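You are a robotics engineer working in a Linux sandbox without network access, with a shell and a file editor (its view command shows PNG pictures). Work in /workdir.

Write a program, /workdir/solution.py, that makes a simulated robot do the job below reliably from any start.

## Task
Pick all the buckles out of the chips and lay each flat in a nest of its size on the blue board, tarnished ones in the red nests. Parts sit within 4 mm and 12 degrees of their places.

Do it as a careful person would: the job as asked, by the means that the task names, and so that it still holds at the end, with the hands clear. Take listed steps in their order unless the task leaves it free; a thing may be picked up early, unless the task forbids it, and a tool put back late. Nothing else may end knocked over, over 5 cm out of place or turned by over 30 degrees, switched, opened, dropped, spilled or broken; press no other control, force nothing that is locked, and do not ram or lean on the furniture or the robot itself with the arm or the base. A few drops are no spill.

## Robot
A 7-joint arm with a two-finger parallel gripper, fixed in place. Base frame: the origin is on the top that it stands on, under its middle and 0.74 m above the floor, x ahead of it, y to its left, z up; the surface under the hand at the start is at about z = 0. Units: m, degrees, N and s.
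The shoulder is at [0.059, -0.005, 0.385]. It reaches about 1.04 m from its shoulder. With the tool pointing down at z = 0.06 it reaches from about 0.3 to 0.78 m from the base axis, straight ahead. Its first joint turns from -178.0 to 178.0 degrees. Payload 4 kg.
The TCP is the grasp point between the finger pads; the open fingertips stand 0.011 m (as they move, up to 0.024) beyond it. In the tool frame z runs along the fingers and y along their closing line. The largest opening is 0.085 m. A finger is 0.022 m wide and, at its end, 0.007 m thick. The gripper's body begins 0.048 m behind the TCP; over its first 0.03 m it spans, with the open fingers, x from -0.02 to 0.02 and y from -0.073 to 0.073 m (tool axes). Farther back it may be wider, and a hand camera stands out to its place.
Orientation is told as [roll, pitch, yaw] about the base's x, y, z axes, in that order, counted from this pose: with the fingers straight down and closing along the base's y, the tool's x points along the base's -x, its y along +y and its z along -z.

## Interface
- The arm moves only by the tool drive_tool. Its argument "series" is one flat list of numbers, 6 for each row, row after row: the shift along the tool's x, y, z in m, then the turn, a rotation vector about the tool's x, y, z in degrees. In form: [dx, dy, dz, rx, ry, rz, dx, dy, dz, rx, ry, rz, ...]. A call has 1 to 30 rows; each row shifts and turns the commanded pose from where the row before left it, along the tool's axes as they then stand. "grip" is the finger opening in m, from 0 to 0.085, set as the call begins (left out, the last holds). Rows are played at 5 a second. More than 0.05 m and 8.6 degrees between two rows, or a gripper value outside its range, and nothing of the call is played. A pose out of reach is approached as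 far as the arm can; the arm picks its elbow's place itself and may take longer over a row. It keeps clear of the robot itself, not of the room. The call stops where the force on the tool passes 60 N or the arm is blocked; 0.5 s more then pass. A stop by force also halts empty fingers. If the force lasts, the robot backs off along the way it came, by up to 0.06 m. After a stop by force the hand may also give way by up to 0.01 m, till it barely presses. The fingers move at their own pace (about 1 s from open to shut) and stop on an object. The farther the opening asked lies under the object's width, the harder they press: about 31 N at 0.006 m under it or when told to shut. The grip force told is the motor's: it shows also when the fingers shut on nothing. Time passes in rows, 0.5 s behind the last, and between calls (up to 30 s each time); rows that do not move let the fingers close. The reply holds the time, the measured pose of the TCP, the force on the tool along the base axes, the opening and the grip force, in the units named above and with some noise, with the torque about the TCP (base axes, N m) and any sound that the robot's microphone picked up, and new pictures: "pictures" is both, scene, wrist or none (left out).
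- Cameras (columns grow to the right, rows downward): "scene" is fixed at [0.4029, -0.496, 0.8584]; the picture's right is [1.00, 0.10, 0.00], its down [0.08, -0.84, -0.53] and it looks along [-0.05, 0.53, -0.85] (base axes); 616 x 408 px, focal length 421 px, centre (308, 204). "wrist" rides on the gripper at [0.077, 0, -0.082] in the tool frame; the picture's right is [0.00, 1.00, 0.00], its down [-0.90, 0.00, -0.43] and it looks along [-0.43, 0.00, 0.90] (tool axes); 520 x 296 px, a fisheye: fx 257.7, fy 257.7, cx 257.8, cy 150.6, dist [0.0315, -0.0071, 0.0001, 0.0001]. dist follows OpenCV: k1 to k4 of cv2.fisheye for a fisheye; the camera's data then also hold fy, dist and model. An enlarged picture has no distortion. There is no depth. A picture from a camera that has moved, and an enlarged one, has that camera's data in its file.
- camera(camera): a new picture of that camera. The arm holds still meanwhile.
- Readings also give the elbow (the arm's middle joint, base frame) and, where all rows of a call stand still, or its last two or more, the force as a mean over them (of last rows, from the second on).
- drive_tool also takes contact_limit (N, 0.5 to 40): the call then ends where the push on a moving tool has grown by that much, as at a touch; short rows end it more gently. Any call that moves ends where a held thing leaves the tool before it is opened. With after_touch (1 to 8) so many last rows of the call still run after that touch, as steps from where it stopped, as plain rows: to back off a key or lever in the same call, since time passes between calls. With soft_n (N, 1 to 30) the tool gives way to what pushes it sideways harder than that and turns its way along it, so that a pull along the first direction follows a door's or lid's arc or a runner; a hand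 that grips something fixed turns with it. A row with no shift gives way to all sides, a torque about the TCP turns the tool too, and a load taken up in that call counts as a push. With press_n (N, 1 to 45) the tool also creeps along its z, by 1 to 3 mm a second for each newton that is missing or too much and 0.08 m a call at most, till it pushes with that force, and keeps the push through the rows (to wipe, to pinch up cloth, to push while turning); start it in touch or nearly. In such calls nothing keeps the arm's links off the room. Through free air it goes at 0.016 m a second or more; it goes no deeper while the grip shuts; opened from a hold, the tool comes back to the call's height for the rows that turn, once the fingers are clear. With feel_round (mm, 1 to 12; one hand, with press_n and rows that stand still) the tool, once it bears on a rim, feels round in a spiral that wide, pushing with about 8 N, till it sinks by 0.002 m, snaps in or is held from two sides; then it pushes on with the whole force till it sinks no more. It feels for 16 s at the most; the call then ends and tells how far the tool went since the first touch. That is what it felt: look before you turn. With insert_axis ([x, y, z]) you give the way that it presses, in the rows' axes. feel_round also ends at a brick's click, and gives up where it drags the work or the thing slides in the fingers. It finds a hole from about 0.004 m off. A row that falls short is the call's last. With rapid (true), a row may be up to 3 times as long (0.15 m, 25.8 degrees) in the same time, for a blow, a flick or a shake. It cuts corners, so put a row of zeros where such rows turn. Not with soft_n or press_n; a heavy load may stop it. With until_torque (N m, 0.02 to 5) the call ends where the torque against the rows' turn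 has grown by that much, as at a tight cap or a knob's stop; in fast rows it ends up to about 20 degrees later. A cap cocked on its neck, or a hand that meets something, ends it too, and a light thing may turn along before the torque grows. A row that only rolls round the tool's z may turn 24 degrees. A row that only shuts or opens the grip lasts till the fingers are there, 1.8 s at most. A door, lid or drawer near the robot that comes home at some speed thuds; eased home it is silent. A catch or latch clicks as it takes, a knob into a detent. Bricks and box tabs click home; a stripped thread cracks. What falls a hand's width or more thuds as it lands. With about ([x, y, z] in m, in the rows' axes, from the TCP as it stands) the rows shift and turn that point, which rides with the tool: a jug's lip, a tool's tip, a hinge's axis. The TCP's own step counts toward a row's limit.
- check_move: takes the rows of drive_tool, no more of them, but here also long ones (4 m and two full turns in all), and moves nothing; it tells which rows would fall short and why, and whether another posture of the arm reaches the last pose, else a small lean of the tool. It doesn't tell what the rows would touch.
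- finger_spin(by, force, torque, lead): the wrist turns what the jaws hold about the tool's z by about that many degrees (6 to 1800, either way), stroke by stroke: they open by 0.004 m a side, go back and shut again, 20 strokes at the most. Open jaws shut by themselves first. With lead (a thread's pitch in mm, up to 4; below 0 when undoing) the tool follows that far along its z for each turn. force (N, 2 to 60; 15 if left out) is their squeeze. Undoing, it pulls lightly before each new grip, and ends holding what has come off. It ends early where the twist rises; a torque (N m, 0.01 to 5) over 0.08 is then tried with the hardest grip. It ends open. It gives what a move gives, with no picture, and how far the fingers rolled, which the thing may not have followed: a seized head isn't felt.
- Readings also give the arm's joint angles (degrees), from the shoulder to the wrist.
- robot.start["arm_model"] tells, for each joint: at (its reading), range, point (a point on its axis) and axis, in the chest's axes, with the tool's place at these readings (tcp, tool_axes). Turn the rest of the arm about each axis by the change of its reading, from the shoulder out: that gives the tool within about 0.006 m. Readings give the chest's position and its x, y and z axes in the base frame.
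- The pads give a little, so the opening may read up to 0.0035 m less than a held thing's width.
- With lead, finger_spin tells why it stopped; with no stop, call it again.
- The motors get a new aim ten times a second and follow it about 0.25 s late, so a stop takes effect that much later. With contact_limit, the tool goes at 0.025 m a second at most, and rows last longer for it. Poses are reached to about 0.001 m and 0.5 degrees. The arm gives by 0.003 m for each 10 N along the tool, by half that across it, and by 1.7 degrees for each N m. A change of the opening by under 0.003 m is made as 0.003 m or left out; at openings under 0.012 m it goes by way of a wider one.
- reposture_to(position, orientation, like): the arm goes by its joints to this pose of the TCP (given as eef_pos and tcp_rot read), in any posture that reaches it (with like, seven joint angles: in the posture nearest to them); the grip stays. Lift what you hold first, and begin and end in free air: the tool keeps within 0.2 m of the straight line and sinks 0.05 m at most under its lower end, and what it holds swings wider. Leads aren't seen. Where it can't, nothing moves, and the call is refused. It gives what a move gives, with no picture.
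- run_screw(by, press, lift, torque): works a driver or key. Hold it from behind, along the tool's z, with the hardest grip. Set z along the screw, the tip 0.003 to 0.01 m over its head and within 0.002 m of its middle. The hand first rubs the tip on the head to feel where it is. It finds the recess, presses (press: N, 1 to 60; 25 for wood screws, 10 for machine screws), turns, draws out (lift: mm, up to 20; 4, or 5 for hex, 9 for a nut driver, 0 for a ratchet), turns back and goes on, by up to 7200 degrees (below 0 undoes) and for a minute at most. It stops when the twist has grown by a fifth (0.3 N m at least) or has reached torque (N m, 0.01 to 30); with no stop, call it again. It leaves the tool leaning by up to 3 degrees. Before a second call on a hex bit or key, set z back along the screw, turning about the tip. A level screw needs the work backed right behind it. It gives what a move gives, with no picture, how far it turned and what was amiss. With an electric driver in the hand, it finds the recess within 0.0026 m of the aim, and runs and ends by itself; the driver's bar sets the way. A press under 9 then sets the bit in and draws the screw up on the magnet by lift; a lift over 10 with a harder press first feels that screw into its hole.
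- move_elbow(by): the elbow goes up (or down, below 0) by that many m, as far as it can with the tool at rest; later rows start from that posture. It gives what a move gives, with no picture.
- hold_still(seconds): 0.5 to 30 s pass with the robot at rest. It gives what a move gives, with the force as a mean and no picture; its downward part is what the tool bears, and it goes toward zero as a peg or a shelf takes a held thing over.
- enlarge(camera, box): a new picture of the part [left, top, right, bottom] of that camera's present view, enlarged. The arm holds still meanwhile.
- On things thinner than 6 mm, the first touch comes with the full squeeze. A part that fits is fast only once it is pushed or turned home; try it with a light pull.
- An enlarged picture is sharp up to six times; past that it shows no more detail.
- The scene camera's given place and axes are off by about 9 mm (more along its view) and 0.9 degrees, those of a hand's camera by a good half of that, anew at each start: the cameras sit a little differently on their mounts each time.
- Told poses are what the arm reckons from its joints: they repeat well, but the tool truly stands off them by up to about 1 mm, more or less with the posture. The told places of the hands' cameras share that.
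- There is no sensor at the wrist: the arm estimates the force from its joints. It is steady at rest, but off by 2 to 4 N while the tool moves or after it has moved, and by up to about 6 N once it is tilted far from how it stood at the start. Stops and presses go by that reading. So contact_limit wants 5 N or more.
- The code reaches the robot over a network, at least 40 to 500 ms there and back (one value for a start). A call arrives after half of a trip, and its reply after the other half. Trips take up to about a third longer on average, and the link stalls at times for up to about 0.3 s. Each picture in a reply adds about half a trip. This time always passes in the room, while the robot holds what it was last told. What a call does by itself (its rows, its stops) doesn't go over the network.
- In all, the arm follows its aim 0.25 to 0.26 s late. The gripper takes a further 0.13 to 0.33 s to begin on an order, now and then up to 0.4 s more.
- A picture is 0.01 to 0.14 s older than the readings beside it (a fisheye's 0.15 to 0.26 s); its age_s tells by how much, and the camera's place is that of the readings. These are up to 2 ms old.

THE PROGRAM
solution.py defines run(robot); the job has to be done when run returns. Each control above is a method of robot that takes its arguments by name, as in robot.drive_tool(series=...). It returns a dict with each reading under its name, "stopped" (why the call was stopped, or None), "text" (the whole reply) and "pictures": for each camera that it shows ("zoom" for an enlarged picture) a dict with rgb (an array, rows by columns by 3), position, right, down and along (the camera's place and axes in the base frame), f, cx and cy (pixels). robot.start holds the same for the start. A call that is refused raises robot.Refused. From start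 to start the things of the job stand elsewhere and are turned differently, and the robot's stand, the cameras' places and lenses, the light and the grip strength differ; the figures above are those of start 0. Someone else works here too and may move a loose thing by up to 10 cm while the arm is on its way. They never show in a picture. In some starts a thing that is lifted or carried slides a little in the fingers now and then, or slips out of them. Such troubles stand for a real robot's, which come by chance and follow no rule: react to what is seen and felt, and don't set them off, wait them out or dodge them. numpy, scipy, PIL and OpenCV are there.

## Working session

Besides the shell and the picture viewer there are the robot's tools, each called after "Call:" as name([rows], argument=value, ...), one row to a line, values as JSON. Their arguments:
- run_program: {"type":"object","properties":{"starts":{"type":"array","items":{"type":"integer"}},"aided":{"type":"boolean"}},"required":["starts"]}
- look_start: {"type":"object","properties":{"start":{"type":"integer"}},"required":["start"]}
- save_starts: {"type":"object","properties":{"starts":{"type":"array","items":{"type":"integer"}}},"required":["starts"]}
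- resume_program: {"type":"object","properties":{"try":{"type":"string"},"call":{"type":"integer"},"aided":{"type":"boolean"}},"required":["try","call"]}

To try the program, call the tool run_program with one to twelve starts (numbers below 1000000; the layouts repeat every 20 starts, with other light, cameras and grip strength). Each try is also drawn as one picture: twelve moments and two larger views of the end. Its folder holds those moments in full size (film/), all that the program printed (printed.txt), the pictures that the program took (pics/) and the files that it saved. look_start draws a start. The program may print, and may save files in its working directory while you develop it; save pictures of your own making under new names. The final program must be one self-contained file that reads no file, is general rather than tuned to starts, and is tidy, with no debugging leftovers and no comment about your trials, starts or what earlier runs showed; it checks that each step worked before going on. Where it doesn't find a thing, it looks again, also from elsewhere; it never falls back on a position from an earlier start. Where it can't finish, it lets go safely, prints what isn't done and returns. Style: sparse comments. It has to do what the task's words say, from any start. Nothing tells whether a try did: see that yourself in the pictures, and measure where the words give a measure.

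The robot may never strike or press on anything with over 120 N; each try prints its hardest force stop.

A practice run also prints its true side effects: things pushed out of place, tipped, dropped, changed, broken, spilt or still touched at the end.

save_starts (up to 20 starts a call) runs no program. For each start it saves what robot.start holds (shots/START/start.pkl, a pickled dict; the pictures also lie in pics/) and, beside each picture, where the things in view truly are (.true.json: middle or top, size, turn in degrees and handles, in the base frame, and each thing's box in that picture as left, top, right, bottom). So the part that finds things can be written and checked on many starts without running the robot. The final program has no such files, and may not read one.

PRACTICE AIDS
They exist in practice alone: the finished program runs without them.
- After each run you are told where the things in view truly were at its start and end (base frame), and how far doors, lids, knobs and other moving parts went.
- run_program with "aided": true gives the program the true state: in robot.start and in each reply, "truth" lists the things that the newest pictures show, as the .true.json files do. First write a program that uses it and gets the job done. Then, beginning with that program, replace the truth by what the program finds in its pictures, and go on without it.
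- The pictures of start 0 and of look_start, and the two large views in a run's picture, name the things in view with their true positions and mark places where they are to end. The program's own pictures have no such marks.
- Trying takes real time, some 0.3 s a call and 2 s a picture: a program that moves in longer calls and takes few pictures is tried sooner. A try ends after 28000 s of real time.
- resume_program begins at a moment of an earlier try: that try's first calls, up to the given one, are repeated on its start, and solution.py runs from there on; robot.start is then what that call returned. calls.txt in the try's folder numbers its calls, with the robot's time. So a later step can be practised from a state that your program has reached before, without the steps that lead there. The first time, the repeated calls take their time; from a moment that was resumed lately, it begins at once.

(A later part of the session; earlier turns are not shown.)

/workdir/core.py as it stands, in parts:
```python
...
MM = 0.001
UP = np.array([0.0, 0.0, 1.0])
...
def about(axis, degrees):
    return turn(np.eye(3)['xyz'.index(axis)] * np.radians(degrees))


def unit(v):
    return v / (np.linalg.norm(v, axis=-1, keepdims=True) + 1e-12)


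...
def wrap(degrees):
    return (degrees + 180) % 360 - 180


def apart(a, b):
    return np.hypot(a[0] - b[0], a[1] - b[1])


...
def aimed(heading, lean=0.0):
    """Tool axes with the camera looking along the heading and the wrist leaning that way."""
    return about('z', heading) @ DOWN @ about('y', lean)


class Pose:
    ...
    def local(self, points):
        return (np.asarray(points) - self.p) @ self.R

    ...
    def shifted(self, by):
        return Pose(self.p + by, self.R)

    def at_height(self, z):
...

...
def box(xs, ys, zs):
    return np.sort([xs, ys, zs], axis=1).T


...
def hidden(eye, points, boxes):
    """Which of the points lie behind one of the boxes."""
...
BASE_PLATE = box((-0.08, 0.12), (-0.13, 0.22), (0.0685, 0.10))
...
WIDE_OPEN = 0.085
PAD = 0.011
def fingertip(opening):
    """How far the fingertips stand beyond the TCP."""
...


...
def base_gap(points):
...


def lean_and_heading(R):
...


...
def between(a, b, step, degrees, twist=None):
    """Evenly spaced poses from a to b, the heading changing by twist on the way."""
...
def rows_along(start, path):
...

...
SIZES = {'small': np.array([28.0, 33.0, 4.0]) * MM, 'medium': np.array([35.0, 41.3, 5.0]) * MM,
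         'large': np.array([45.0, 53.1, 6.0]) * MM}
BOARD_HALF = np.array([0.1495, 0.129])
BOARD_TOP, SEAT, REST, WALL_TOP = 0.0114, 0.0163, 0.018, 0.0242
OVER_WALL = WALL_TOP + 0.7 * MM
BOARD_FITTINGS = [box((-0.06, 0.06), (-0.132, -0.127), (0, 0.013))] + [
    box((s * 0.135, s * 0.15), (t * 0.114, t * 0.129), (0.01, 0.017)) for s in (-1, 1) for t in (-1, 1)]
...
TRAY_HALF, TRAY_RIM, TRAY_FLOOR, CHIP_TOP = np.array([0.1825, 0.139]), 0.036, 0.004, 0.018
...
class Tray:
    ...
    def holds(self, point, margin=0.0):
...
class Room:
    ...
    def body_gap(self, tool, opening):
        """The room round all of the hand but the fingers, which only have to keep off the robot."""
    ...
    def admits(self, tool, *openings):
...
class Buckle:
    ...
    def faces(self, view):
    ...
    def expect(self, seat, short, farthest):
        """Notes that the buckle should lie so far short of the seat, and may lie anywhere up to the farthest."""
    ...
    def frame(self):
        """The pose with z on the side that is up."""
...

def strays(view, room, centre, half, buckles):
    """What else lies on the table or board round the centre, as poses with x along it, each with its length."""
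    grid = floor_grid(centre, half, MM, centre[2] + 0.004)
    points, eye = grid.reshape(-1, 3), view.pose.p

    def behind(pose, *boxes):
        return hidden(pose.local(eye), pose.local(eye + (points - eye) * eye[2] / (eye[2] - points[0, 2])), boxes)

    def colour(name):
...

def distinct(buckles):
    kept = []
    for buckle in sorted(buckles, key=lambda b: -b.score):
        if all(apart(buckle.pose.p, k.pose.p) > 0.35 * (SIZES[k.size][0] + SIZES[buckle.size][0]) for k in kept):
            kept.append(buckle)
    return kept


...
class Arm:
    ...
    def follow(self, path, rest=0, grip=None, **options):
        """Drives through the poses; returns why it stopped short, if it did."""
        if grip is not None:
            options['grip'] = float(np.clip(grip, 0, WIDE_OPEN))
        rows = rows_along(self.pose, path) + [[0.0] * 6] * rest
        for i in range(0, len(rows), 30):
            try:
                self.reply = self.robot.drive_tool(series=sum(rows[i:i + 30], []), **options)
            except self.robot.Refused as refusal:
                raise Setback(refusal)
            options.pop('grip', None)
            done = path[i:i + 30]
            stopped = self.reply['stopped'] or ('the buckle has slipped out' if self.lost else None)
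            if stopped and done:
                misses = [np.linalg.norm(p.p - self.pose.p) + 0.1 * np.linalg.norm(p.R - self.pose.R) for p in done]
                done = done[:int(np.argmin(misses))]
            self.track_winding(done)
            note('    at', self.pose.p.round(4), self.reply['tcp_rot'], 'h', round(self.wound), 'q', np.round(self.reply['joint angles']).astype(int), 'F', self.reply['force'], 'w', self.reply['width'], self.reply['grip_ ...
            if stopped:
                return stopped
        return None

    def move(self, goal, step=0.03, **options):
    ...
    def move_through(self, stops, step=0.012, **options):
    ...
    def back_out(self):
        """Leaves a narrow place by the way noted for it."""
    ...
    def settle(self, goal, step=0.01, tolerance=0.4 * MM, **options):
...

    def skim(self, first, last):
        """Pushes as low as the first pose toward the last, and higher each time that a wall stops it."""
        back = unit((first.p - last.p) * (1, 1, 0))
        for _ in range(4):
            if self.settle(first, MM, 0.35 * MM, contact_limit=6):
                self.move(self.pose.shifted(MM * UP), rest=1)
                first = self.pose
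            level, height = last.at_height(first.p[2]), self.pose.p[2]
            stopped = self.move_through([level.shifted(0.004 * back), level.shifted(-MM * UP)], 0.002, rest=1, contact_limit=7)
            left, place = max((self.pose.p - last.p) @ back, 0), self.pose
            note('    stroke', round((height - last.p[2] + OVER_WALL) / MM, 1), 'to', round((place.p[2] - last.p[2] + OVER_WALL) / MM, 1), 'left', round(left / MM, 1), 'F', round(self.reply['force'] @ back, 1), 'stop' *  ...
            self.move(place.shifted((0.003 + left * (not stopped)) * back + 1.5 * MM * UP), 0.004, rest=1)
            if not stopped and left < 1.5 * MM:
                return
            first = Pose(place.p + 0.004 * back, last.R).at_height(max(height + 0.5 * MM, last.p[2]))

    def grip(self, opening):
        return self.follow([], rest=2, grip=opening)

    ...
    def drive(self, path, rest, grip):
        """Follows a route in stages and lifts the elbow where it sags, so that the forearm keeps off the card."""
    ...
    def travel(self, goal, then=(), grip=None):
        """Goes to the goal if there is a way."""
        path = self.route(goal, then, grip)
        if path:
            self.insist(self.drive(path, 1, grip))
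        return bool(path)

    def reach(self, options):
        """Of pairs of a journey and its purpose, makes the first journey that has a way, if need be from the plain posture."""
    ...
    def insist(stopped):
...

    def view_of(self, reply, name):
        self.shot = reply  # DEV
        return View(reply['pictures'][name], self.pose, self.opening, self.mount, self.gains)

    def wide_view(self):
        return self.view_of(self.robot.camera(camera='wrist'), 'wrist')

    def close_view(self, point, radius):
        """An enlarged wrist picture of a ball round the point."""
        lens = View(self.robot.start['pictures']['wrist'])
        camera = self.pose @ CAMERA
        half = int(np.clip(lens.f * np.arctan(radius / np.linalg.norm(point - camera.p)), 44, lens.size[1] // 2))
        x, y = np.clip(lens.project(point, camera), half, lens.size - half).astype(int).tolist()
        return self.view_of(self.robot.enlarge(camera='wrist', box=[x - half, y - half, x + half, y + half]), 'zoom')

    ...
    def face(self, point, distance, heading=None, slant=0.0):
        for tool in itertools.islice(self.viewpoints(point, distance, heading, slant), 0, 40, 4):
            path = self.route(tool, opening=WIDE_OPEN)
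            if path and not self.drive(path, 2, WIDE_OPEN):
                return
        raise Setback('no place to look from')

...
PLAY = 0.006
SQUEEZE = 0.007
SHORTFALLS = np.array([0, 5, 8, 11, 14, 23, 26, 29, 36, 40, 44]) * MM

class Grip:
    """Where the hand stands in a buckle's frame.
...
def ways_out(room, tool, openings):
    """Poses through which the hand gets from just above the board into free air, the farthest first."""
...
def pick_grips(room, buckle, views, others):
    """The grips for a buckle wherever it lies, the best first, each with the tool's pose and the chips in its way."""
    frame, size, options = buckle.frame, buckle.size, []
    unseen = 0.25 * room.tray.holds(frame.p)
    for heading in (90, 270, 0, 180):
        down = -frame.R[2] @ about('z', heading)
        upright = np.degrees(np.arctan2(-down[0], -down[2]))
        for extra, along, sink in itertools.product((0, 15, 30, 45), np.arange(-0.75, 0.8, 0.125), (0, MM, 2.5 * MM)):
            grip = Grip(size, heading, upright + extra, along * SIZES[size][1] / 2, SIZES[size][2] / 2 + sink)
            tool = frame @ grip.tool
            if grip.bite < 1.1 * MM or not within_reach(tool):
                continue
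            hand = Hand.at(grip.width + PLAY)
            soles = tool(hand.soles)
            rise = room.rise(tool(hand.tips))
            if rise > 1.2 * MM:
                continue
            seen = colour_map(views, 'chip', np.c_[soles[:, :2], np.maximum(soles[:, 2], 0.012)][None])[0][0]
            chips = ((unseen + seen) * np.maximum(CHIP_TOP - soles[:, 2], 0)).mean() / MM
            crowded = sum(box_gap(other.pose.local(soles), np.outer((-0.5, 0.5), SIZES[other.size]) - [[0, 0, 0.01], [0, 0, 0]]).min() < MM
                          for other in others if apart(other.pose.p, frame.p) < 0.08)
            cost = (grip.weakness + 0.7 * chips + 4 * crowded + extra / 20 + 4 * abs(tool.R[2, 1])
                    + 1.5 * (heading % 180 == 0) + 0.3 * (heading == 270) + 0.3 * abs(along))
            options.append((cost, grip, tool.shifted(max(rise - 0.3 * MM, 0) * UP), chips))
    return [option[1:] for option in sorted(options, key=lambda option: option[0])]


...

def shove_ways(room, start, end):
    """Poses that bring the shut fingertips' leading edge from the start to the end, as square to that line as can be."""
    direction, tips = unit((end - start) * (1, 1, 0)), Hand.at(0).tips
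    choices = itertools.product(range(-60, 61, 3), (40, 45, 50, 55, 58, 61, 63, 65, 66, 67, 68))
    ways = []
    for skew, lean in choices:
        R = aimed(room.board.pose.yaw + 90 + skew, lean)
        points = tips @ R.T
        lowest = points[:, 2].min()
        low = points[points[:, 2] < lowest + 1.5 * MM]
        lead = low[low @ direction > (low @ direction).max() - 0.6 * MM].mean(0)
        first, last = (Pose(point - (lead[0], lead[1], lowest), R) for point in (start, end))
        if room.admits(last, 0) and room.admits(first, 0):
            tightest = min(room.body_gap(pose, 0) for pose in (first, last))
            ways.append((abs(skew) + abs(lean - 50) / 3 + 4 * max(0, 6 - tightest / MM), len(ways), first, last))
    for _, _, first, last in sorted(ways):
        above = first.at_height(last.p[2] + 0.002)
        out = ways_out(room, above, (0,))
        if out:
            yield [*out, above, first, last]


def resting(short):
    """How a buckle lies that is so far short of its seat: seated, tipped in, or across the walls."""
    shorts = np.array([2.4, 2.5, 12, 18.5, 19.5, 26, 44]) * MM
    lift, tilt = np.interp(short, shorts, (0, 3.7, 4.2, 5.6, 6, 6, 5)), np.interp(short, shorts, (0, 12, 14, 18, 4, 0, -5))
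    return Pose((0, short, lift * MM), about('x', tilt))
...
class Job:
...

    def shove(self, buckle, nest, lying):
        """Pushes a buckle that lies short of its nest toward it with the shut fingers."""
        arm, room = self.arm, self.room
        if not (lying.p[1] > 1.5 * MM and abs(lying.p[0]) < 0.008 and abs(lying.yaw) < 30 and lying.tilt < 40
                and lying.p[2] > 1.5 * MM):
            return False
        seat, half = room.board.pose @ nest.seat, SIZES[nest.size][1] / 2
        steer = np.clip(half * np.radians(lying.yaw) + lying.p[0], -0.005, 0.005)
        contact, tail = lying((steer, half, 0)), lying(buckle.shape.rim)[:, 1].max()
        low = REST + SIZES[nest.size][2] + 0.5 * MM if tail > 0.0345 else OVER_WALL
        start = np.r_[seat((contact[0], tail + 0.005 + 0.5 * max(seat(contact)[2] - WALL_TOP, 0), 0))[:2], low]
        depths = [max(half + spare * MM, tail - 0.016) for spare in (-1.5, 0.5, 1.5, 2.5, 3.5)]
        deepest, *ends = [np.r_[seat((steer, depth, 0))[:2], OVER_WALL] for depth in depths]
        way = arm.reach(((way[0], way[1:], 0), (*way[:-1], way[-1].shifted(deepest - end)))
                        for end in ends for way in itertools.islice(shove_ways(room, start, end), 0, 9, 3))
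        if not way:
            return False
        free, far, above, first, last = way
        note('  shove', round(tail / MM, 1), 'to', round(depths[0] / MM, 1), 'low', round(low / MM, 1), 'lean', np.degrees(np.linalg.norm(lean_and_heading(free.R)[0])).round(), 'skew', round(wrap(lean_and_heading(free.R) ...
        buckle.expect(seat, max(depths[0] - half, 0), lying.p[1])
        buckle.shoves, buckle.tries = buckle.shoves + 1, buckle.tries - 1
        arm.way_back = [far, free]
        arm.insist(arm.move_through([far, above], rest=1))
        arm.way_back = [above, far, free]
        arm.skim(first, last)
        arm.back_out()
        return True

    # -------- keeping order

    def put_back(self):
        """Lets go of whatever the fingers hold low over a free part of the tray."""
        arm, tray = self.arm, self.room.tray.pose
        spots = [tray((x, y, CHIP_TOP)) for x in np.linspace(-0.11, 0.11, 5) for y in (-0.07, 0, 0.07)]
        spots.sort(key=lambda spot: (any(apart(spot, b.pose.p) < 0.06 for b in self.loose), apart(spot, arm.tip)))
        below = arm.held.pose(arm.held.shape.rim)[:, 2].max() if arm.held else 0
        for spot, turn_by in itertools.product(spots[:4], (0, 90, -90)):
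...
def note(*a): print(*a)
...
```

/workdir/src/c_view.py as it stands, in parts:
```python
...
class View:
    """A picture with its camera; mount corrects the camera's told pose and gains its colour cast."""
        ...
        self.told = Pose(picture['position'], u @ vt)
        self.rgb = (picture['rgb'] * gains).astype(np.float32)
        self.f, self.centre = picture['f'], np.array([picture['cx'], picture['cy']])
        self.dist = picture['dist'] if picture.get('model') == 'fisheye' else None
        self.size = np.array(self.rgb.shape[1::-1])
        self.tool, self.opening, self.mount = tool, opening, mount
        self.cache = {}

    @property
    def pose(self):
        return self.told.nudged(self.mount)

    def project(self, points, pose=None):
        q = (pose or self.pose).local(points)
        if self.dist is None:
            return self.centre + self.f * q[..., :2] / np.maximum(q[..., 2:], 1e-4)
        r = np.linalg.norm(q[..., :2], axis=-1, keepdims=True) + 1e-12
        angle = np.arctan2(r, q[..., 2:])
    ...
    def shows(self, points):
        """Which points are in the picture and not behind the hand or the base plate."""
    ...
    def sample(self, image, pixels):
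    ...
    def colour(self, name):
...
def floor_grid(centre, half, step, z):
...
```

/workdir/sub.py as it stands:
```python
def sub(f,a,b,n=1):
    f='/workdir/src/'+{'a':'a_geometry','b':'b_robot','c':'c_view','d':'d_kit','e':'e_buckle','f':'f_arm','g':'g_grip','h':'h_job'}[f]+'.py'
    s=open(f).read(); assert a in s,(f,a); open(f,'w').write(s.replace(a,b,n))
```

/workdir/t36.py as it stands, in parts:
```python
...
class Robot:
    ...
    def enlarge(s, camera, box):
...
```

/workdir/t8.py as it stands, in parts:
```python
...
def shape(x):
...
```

```bash
cd /workdir && cat > e1.py <<'E'
from sub import sub
def cut(f,a,b,new):
    p='src/'+{'e':'e_buckle','f':'f_arm','g':'g_grip','h':'h_job'}[f]+'.py'; s=open(p).read(); i=s.index(a); j=s.index(b,i); open(p,'w').write(s[:i]+new+s[j:])
cut('e','def strays','def distinct','''class Stray:
    """A chip, or a buckle on its edge, on the table or board; the pose's x runs along it."""

    def __init__(self, blob, coloured):
        R = min((about('z', yaw) for yaw in range(0, 180, 3)), key=lambda R: np.ptp(blob @ R[:, 1]))
        low, high = (blob @ R).min(0), (blob @ R).max(0)
        self.pose, (self.length, self.width, _) = Pose(R @ (low + high) / 2, R), high - low
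        self.is_chip = coloured > 0.3 or self.length < 0.026

    def __repr__(self):  # DEV
        return f'<stray {(self.pose.p / MM).round()} {self.length / MM:.0f}x{self.width / MM:.0f} chip {self.is_chip}>'  # DEV


def strays(view, room, centre, half, buckles):
    """What lies on the table or board round the centre beside these buckles."""
    grid = floor_grid(centre, half, MM, 0.004 + SEAT * (room.board.height(centre[None])[0] > 0))
    points, pixels, eye, board = grid.reshape(-1, 3), view.project(grid), view.pose.p, room.board.pose
    on_table = eye + (points - eye) * eye[2] / (eye[2] - points[0, 2])
    redness, blue, chip, value, saturation = (view.sample(view.colour(name), pixels).ravel()
                                              for name in ('redness', 'blue', 'chip', 'value', 'saturation'))

    def behind(pose, *boxes):
        return hidden(pose.local(eye), pose.local(on_table), boxes)

    over_board = behind(board, box(*np.outer(BOARD_HALF + 0.002, (-1, 1)), (0, BOARD_TOP + 0.002)))
    known = ((base_gap(points) < 0.008) | behind(Pose(), BASE_PLATE + [[-0.004], [0.004]]) | behind(board, *BOARD_FITTINGS)
             | behind(room.tray.pose, box(*np.outer(TRAY_HALF + 0.004, (-1, 1)), (0, TRAY_RIM + MM)))
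             | behind(room.sheet.pose, box((-0.225, 0.225), (-0.012, 0.1), (-0.02, 0.33))))
    for buckle in buckles:
        if apart(buckle.pose.p, centre) < 1.5 * half + 0.04:
            known |= behind(buckle.pose, np.outer((-0.5, 0.5), SIZES[buckle.size] + 0.005)) & (over_board | (chip < 0.5))
    shown = view.shows(points)
    table = shown & ~known & ~over_board
    usual = np.median(redness[table]) if table.sum() > 500 else np.inf
    plain = ((abs(redness - usual + 0.05) < 0.11) | (value < 0.2) | (over_board & (blue > 0.3))) & (chip < 0.5)
    for nest in room.board.nests:
        if nest.red:
            plain |= (saturation > 0.3) & behind(board @ Pose(nest.place), box(*np.outer(nest.half + 0.002, (-1, 1)), (0, OVER_WALL)))
    odd = (~known & ~(plain & shown)).reshape(grid.shape[:2]).astype(np.uint8)
    odd = cv2.morphologyEx(cv2.morphologyEx(odd, cv2.MORPH_OPEN, np.ones((2, 2))), cv2.MORPH_CLOSE, np.ones((3, 3)))
    count, labels = cv2.connectedComponents(np.pad(odd, 1, constant_values=1))
    blobs = [labels[1:-1, 1:-1].ravel() == label for label in range(2, count)]
    things = [Stray(points[blob], chip[blob].mean()) for blob in blobs if blob.sum() > 25 and shown[blob].all()]
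    return [thing for thing in things if thing.length < 0.075 and thing.width > 1.5 * MM]


''')
sub('e',"""    @property
    def face_up(self):""","""    def is_view_of(self, other, eye):
        \"\"\"Whether this is the other buckle, taken for nearer to the eye or farther.\"\"\"
        miss = np.linalg.norm(np.cross(other.pose.p - eye, unit(self.pose.p - eye)))
        return miss < 0.004 and self.pose.R[:, 1] @ other.pose.R[:, 1] > 0.97

    @property
    def face_up(self):""")
# arm
sub('f',"""        rows = rows_along(self.pose, path) + [[0.0] * 6] * rest
""","""        if path:
            path = between(self.pose, path[0], 0.045, 8.6)[:-1] + path
        rows = rows_along(self.pose, path) + [[0.0] * 6] * rest
""")
cut('f','    def skim','    def grip','''    def skim(self, first, last, slack):
        """Pushes as low as the first pose toward the last, and higher each time that it is stopped short."""
        back = unit((first.p - last.p) * (1, 1, 0))
        for _ in range(3):
            if self.settle(first, MM, 0.35 * MM, contact_limit=6):
                self.move(self.pose.shifted(0.5 * MM * UP), rest=1)
                first = self.pose
            level, height = last.at_height(first.p[2]), self.pose.p[2]
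            stopped = self.move_through([level.shifted(0.004 * back), level.shifted(-MM * UP)], 0.002, rest=1, contact_limit=7)
            left, place = max((self.pose.p - last.p) @ back, 0), self.pose
            note('    stroke', round((height - last.p[2]) / MM, 1), 'to', round((place.p[2] - last.p[2]) / MM, 1), 'left', round(left / MM, 1), 'F', round(self.reply['force'] @ back, 1), 'stop' * bool(stopped))  # DEV
            self.move(place.shifted((0.003 + left * (not stopped)) * back + 1.5 * MM * UP), 0.004, rest=1)
            if left < slack:
                return
            first = Pose(place.p + 0.004 * back, last.R).at_height(max(height + 0.5 * MM, last.p[2]))

''')
sub('f',"""    def view_of(self, reply, name):
        self.shot = reply  # DEV
        return View(reply['pictures'][name], self.pose, self.opening, self.mount, self.gains)

    def wide_view(self):
        return self.view_of(self.robot.camera(camera='wrist'), 'wrist')
""","""    def view_by(self, control, name, **arguments):
        \"\"\"A wrist picture, taken once the arm has come to rest.\"\"\"
        self.reply = self.robot.hold_still(seconds=0.5)
        reply = control(camera='wrist', **arguments)
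        self.shot = reply  # DEV
        return View(reply['pictures'][name], self.pose, self.opening, self.mount, self.gains)

    def wide_view(self):
        return self.view_by(self.robot.camera, 'wrist')
""")
sub('f',"self.view_of(self.robot.enlarge(camera='wrist', box=[x - half, y - half, x + half, y + half]), 'zoom')","self.view_by(self.robot.enlarge, 'zoom', box=[x - half, y - half, x + half, y + half])")
sub('f',"self.drive(path, 2, WIDE_OPEN)","self.drive(path, 1, WIDE_OPEN)")
# grips
sub('g',"""    unseen = 0.25 * room.tray.holds(frame.p)
""","""    unseen = 0.25 * room.tray.holds(frame.p)
    wished = 45 * (buckle.covered > 0.03 and not unseen)  # a leaning grip can tip a lodged chip out
""")
sub('g',"""        for extra, along, sink in itertools.product((0, 15, 30, 45), np.arange(-0.75, 0.8, 0.125), (0, MM, 2.5 * MM)):
            grip = Grip(size, heading, upright + extra, along * SIZES[size][1] / 2, SIZES[size][2] / 2 + sink)""","""        for extra, along, sink in itertools.product((0, 15, 30, 45), np.arange(-0.75, 0.8, 0.125), (-1.5, 0, 1, 2.5)):
            grip = Grip(size, heading, upright + extra, along * SIZES[size][1] / 2, SIZES[size][2] / 2 + sink * MM)""")
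sub('g',"4 * crowded + extra / 20 +","4 * crowded + abs(extra - wished) / (20 - wished / 3) +")
sub('g',"""0.3 * (heading == 270) + 0.3 * abs(along))""","""0.3 * (heading == 270) + 0.3 * abs(along) + 2 * (sink < 0))""")
sub('g',"""            options.append((cost, grip, tool.shifted(max(rise - 0.3 * MM, 0) * UP), chips))
    return [option[1:] for option in sorted(options, key=lambda option: option[0])]""","""            options.append((cost, grip, tool.shifted(max(rise - 0.3 * MM, 0) * UP)))
    ranked = sorted(options, key=lambda option: option[0])
    return list(itertools.islice(((grip, tool) for _, grip, tool in ranked if room.admits(tool, grip.width + PLAY)), 90))""")
sub('g',"the best first, each with the tool's pose and the chips in its way.","the best first, each with the tool's pose.")
cut('g','def shove_ways','def resting','''def stroke_for(lying, size):
    """Where a push on a buckle that lies so in a nest's frame meets it and ends, and which way it faces."""
    (width, half, _), yaw = SIZES[size] / 2, np.radians(lying.yaw)
    middle = lying.p[0] - np.clip(0.6 * (lying.p[0] - half * yaw), -1.5 * MM, 1.5 * MM)
    lying = Pose((middle, *lying.p[1:]), lying.R)
    if abs(lying.yaw) > 9 and lying.p[1] < 0.01:  # its front corner is caught beside the nest
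        side = -np.sign(yaw)
        corner = lying((0.78 * side * width, 0.88 * half, 0))
        return corner, corner - (0.006 * side, MM, 0), -45 * side
    tail, front = lying((0, half, 0)), lying((0, -0.8 * half, 0))
    contact = tail + (np.clip(half * yaw + 0.5 * front[0], -0.005, 0.005), 0, 0)
    if tail[1] > FAR_WALL + 1.5 * MM:
        depth = max(tail[1] - 0.016, FAR_WALL - 0.5 * MM)
    else:
        depth = tail[1] - 0.0085 if lying.p[1] > 0.0125 else half - 2.5 * MM
    return contact, np.array([contact[0] + np.clip(0.5 * (front[0] - tail[0]), -0.003, 0.003), depth, 0]), 0


def shove_ways(room, start, end, facing):
    """Poses that bring the shut fingertips' leading edge from the start to the end, as near that facing as can be."""
    ways = []
    for skew, lean in itertools.product(range(-60, 61, 3), (45, 50, 55, 58, 61, 63, 65, 66, 67, 68)):
        R = aimed(room.board.pose.yaw + 90 + skew, lean)
        lead = R @ (0.003 - PAD, 0.0045 * np.clip((skew - facing) / 6, -1, 1), fingertip(0))
        lead[2] = R[2] @ (-PAD, 0, fingertip(0))
        first, last = Pose(start - lead, R), Pose(end - lead, R)
        if room.admits(last, 0) and room.admits(first, 0):
            tightest = min(room.body_gap(pose, 0) for pose in (first, last))
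            ways.append((abs(skew - facing) + abs(lean - 60) / 3 + 4 * max(0, 6 - tightest / MM), len(ways), first, last))
    for _, _, first, last in sorted(ways):
        above = first.shifted((OVER_WALL + 0.002 - start[2]) * UP)
        out = ways_out(room, above, (0,))
        if out:
            yield [*out, above, first, last]


''')
sub('g',"SHORTFALLS =","FAR_WALL = 0.0332\nSHORTFALLS =")
cut('h','    def shove','    # -------- keeping order','''    def shove(self, buckle, nest, lying):
        """Pushes a buckle that lies short of its nest toward it with the shut fingers."""
        arm, room = self.arm, self.room
        if not (lying.p[1] > 1.5 * MM and abs(lying.p[0]) < 0.008 and abs(lying.yaw) < 30 and lying.tilt < 40
                and lying.p[2] > 1.5 * MM):
            return False
        seat, (_, length, thickness) = room.board.pose @ nest.seat, SIZES[nest.size]
        contact, goal, facing = stroke_for(lying, nest.size)
        beyond = contact[1] > FAR_WALL + 1.5 * MM
        low, back = REST + thickness if beyond else OVER_WALL, unit((contact - goal) * (1, 1, 0))
        run_up = 0.005 + 0.5 * max(seat(contact)[2] - low - 0.002, 0)
        start = np.r_[seat(contact + run_up * back)[:2], low + 0.6 * MM * (not beyond)]
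        deepest, *ends = [np.r_[seat(goal + spare * MM * back)[:2], low] for spare in (0, 2, 3, 4, 5)]
        way = arm.reach(((way[0], way[1:], 0), (*way[:-1], way[-1].shifted(deepest - end)))
                        for end in ends for way in itertools.islice(shove_ways(room, start, end, facing), 0, 9, 3))
        if not way:
            return False
        free, far, above, first, last = way
        note('  shove', (contact[:2] / MM).round(1), 'to', (goal[:2] / MM).round(1), 'low', round(low / MM, 1), 'lean', np.degrees(np.linalg.norm(lean_and_heading(free.R)[0])).round(), 'skew', round(wrap(lean_and_heading(free.R)[1] - seat.yaw - 90)), 'gap', round(room.body_gap(last, 0) / MM, 1))  # DEV
        buckle.expect(seat, max(lying.p[1] - contact[1] + goal[1], 0), lying.p[1])
        buckle.shoves, buckle.tries = buckle.shoves + 1, buckle.tries - 1
        arm.way_back = [far, free]
        arm.insist(arm.move_through([far, above], rest=1))
        arm.way_back = [above, far, free]
        arm.skim(first, last, 0.0045 if beyond or facing else 0.002)
        arm.back_out()
        return True

''')
E
python3 e1.py && grep -n "stray_chips\|littered" src/*.py
```

```text
src/h_job.py:14:        self.littered, self.steps = False, 0
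src/h_job.py:173:        chips = stray_chips(views[-1], buckle.pose.p, 0.75 * SIZES[buckle.size][1] + 0.03, [buckle])
src/h_job.py:174:        self.littered |= bool(chips)
src/h_job.py:451:        near = stray_chips(arm.look_at(chip.p, 0.16, 0.045), chip.p, 0.035, self.loose)
src/h_job.py:472:        self.littered = False
src/h_job.py:476:                chips = [chip for chip in stray_chips(self.arm.look_at(centre, 0.32, 0.15), centre, 0.14, self.loose)
src/h_job.py:522:            if self.littered and not self.on_table(buckle):
```

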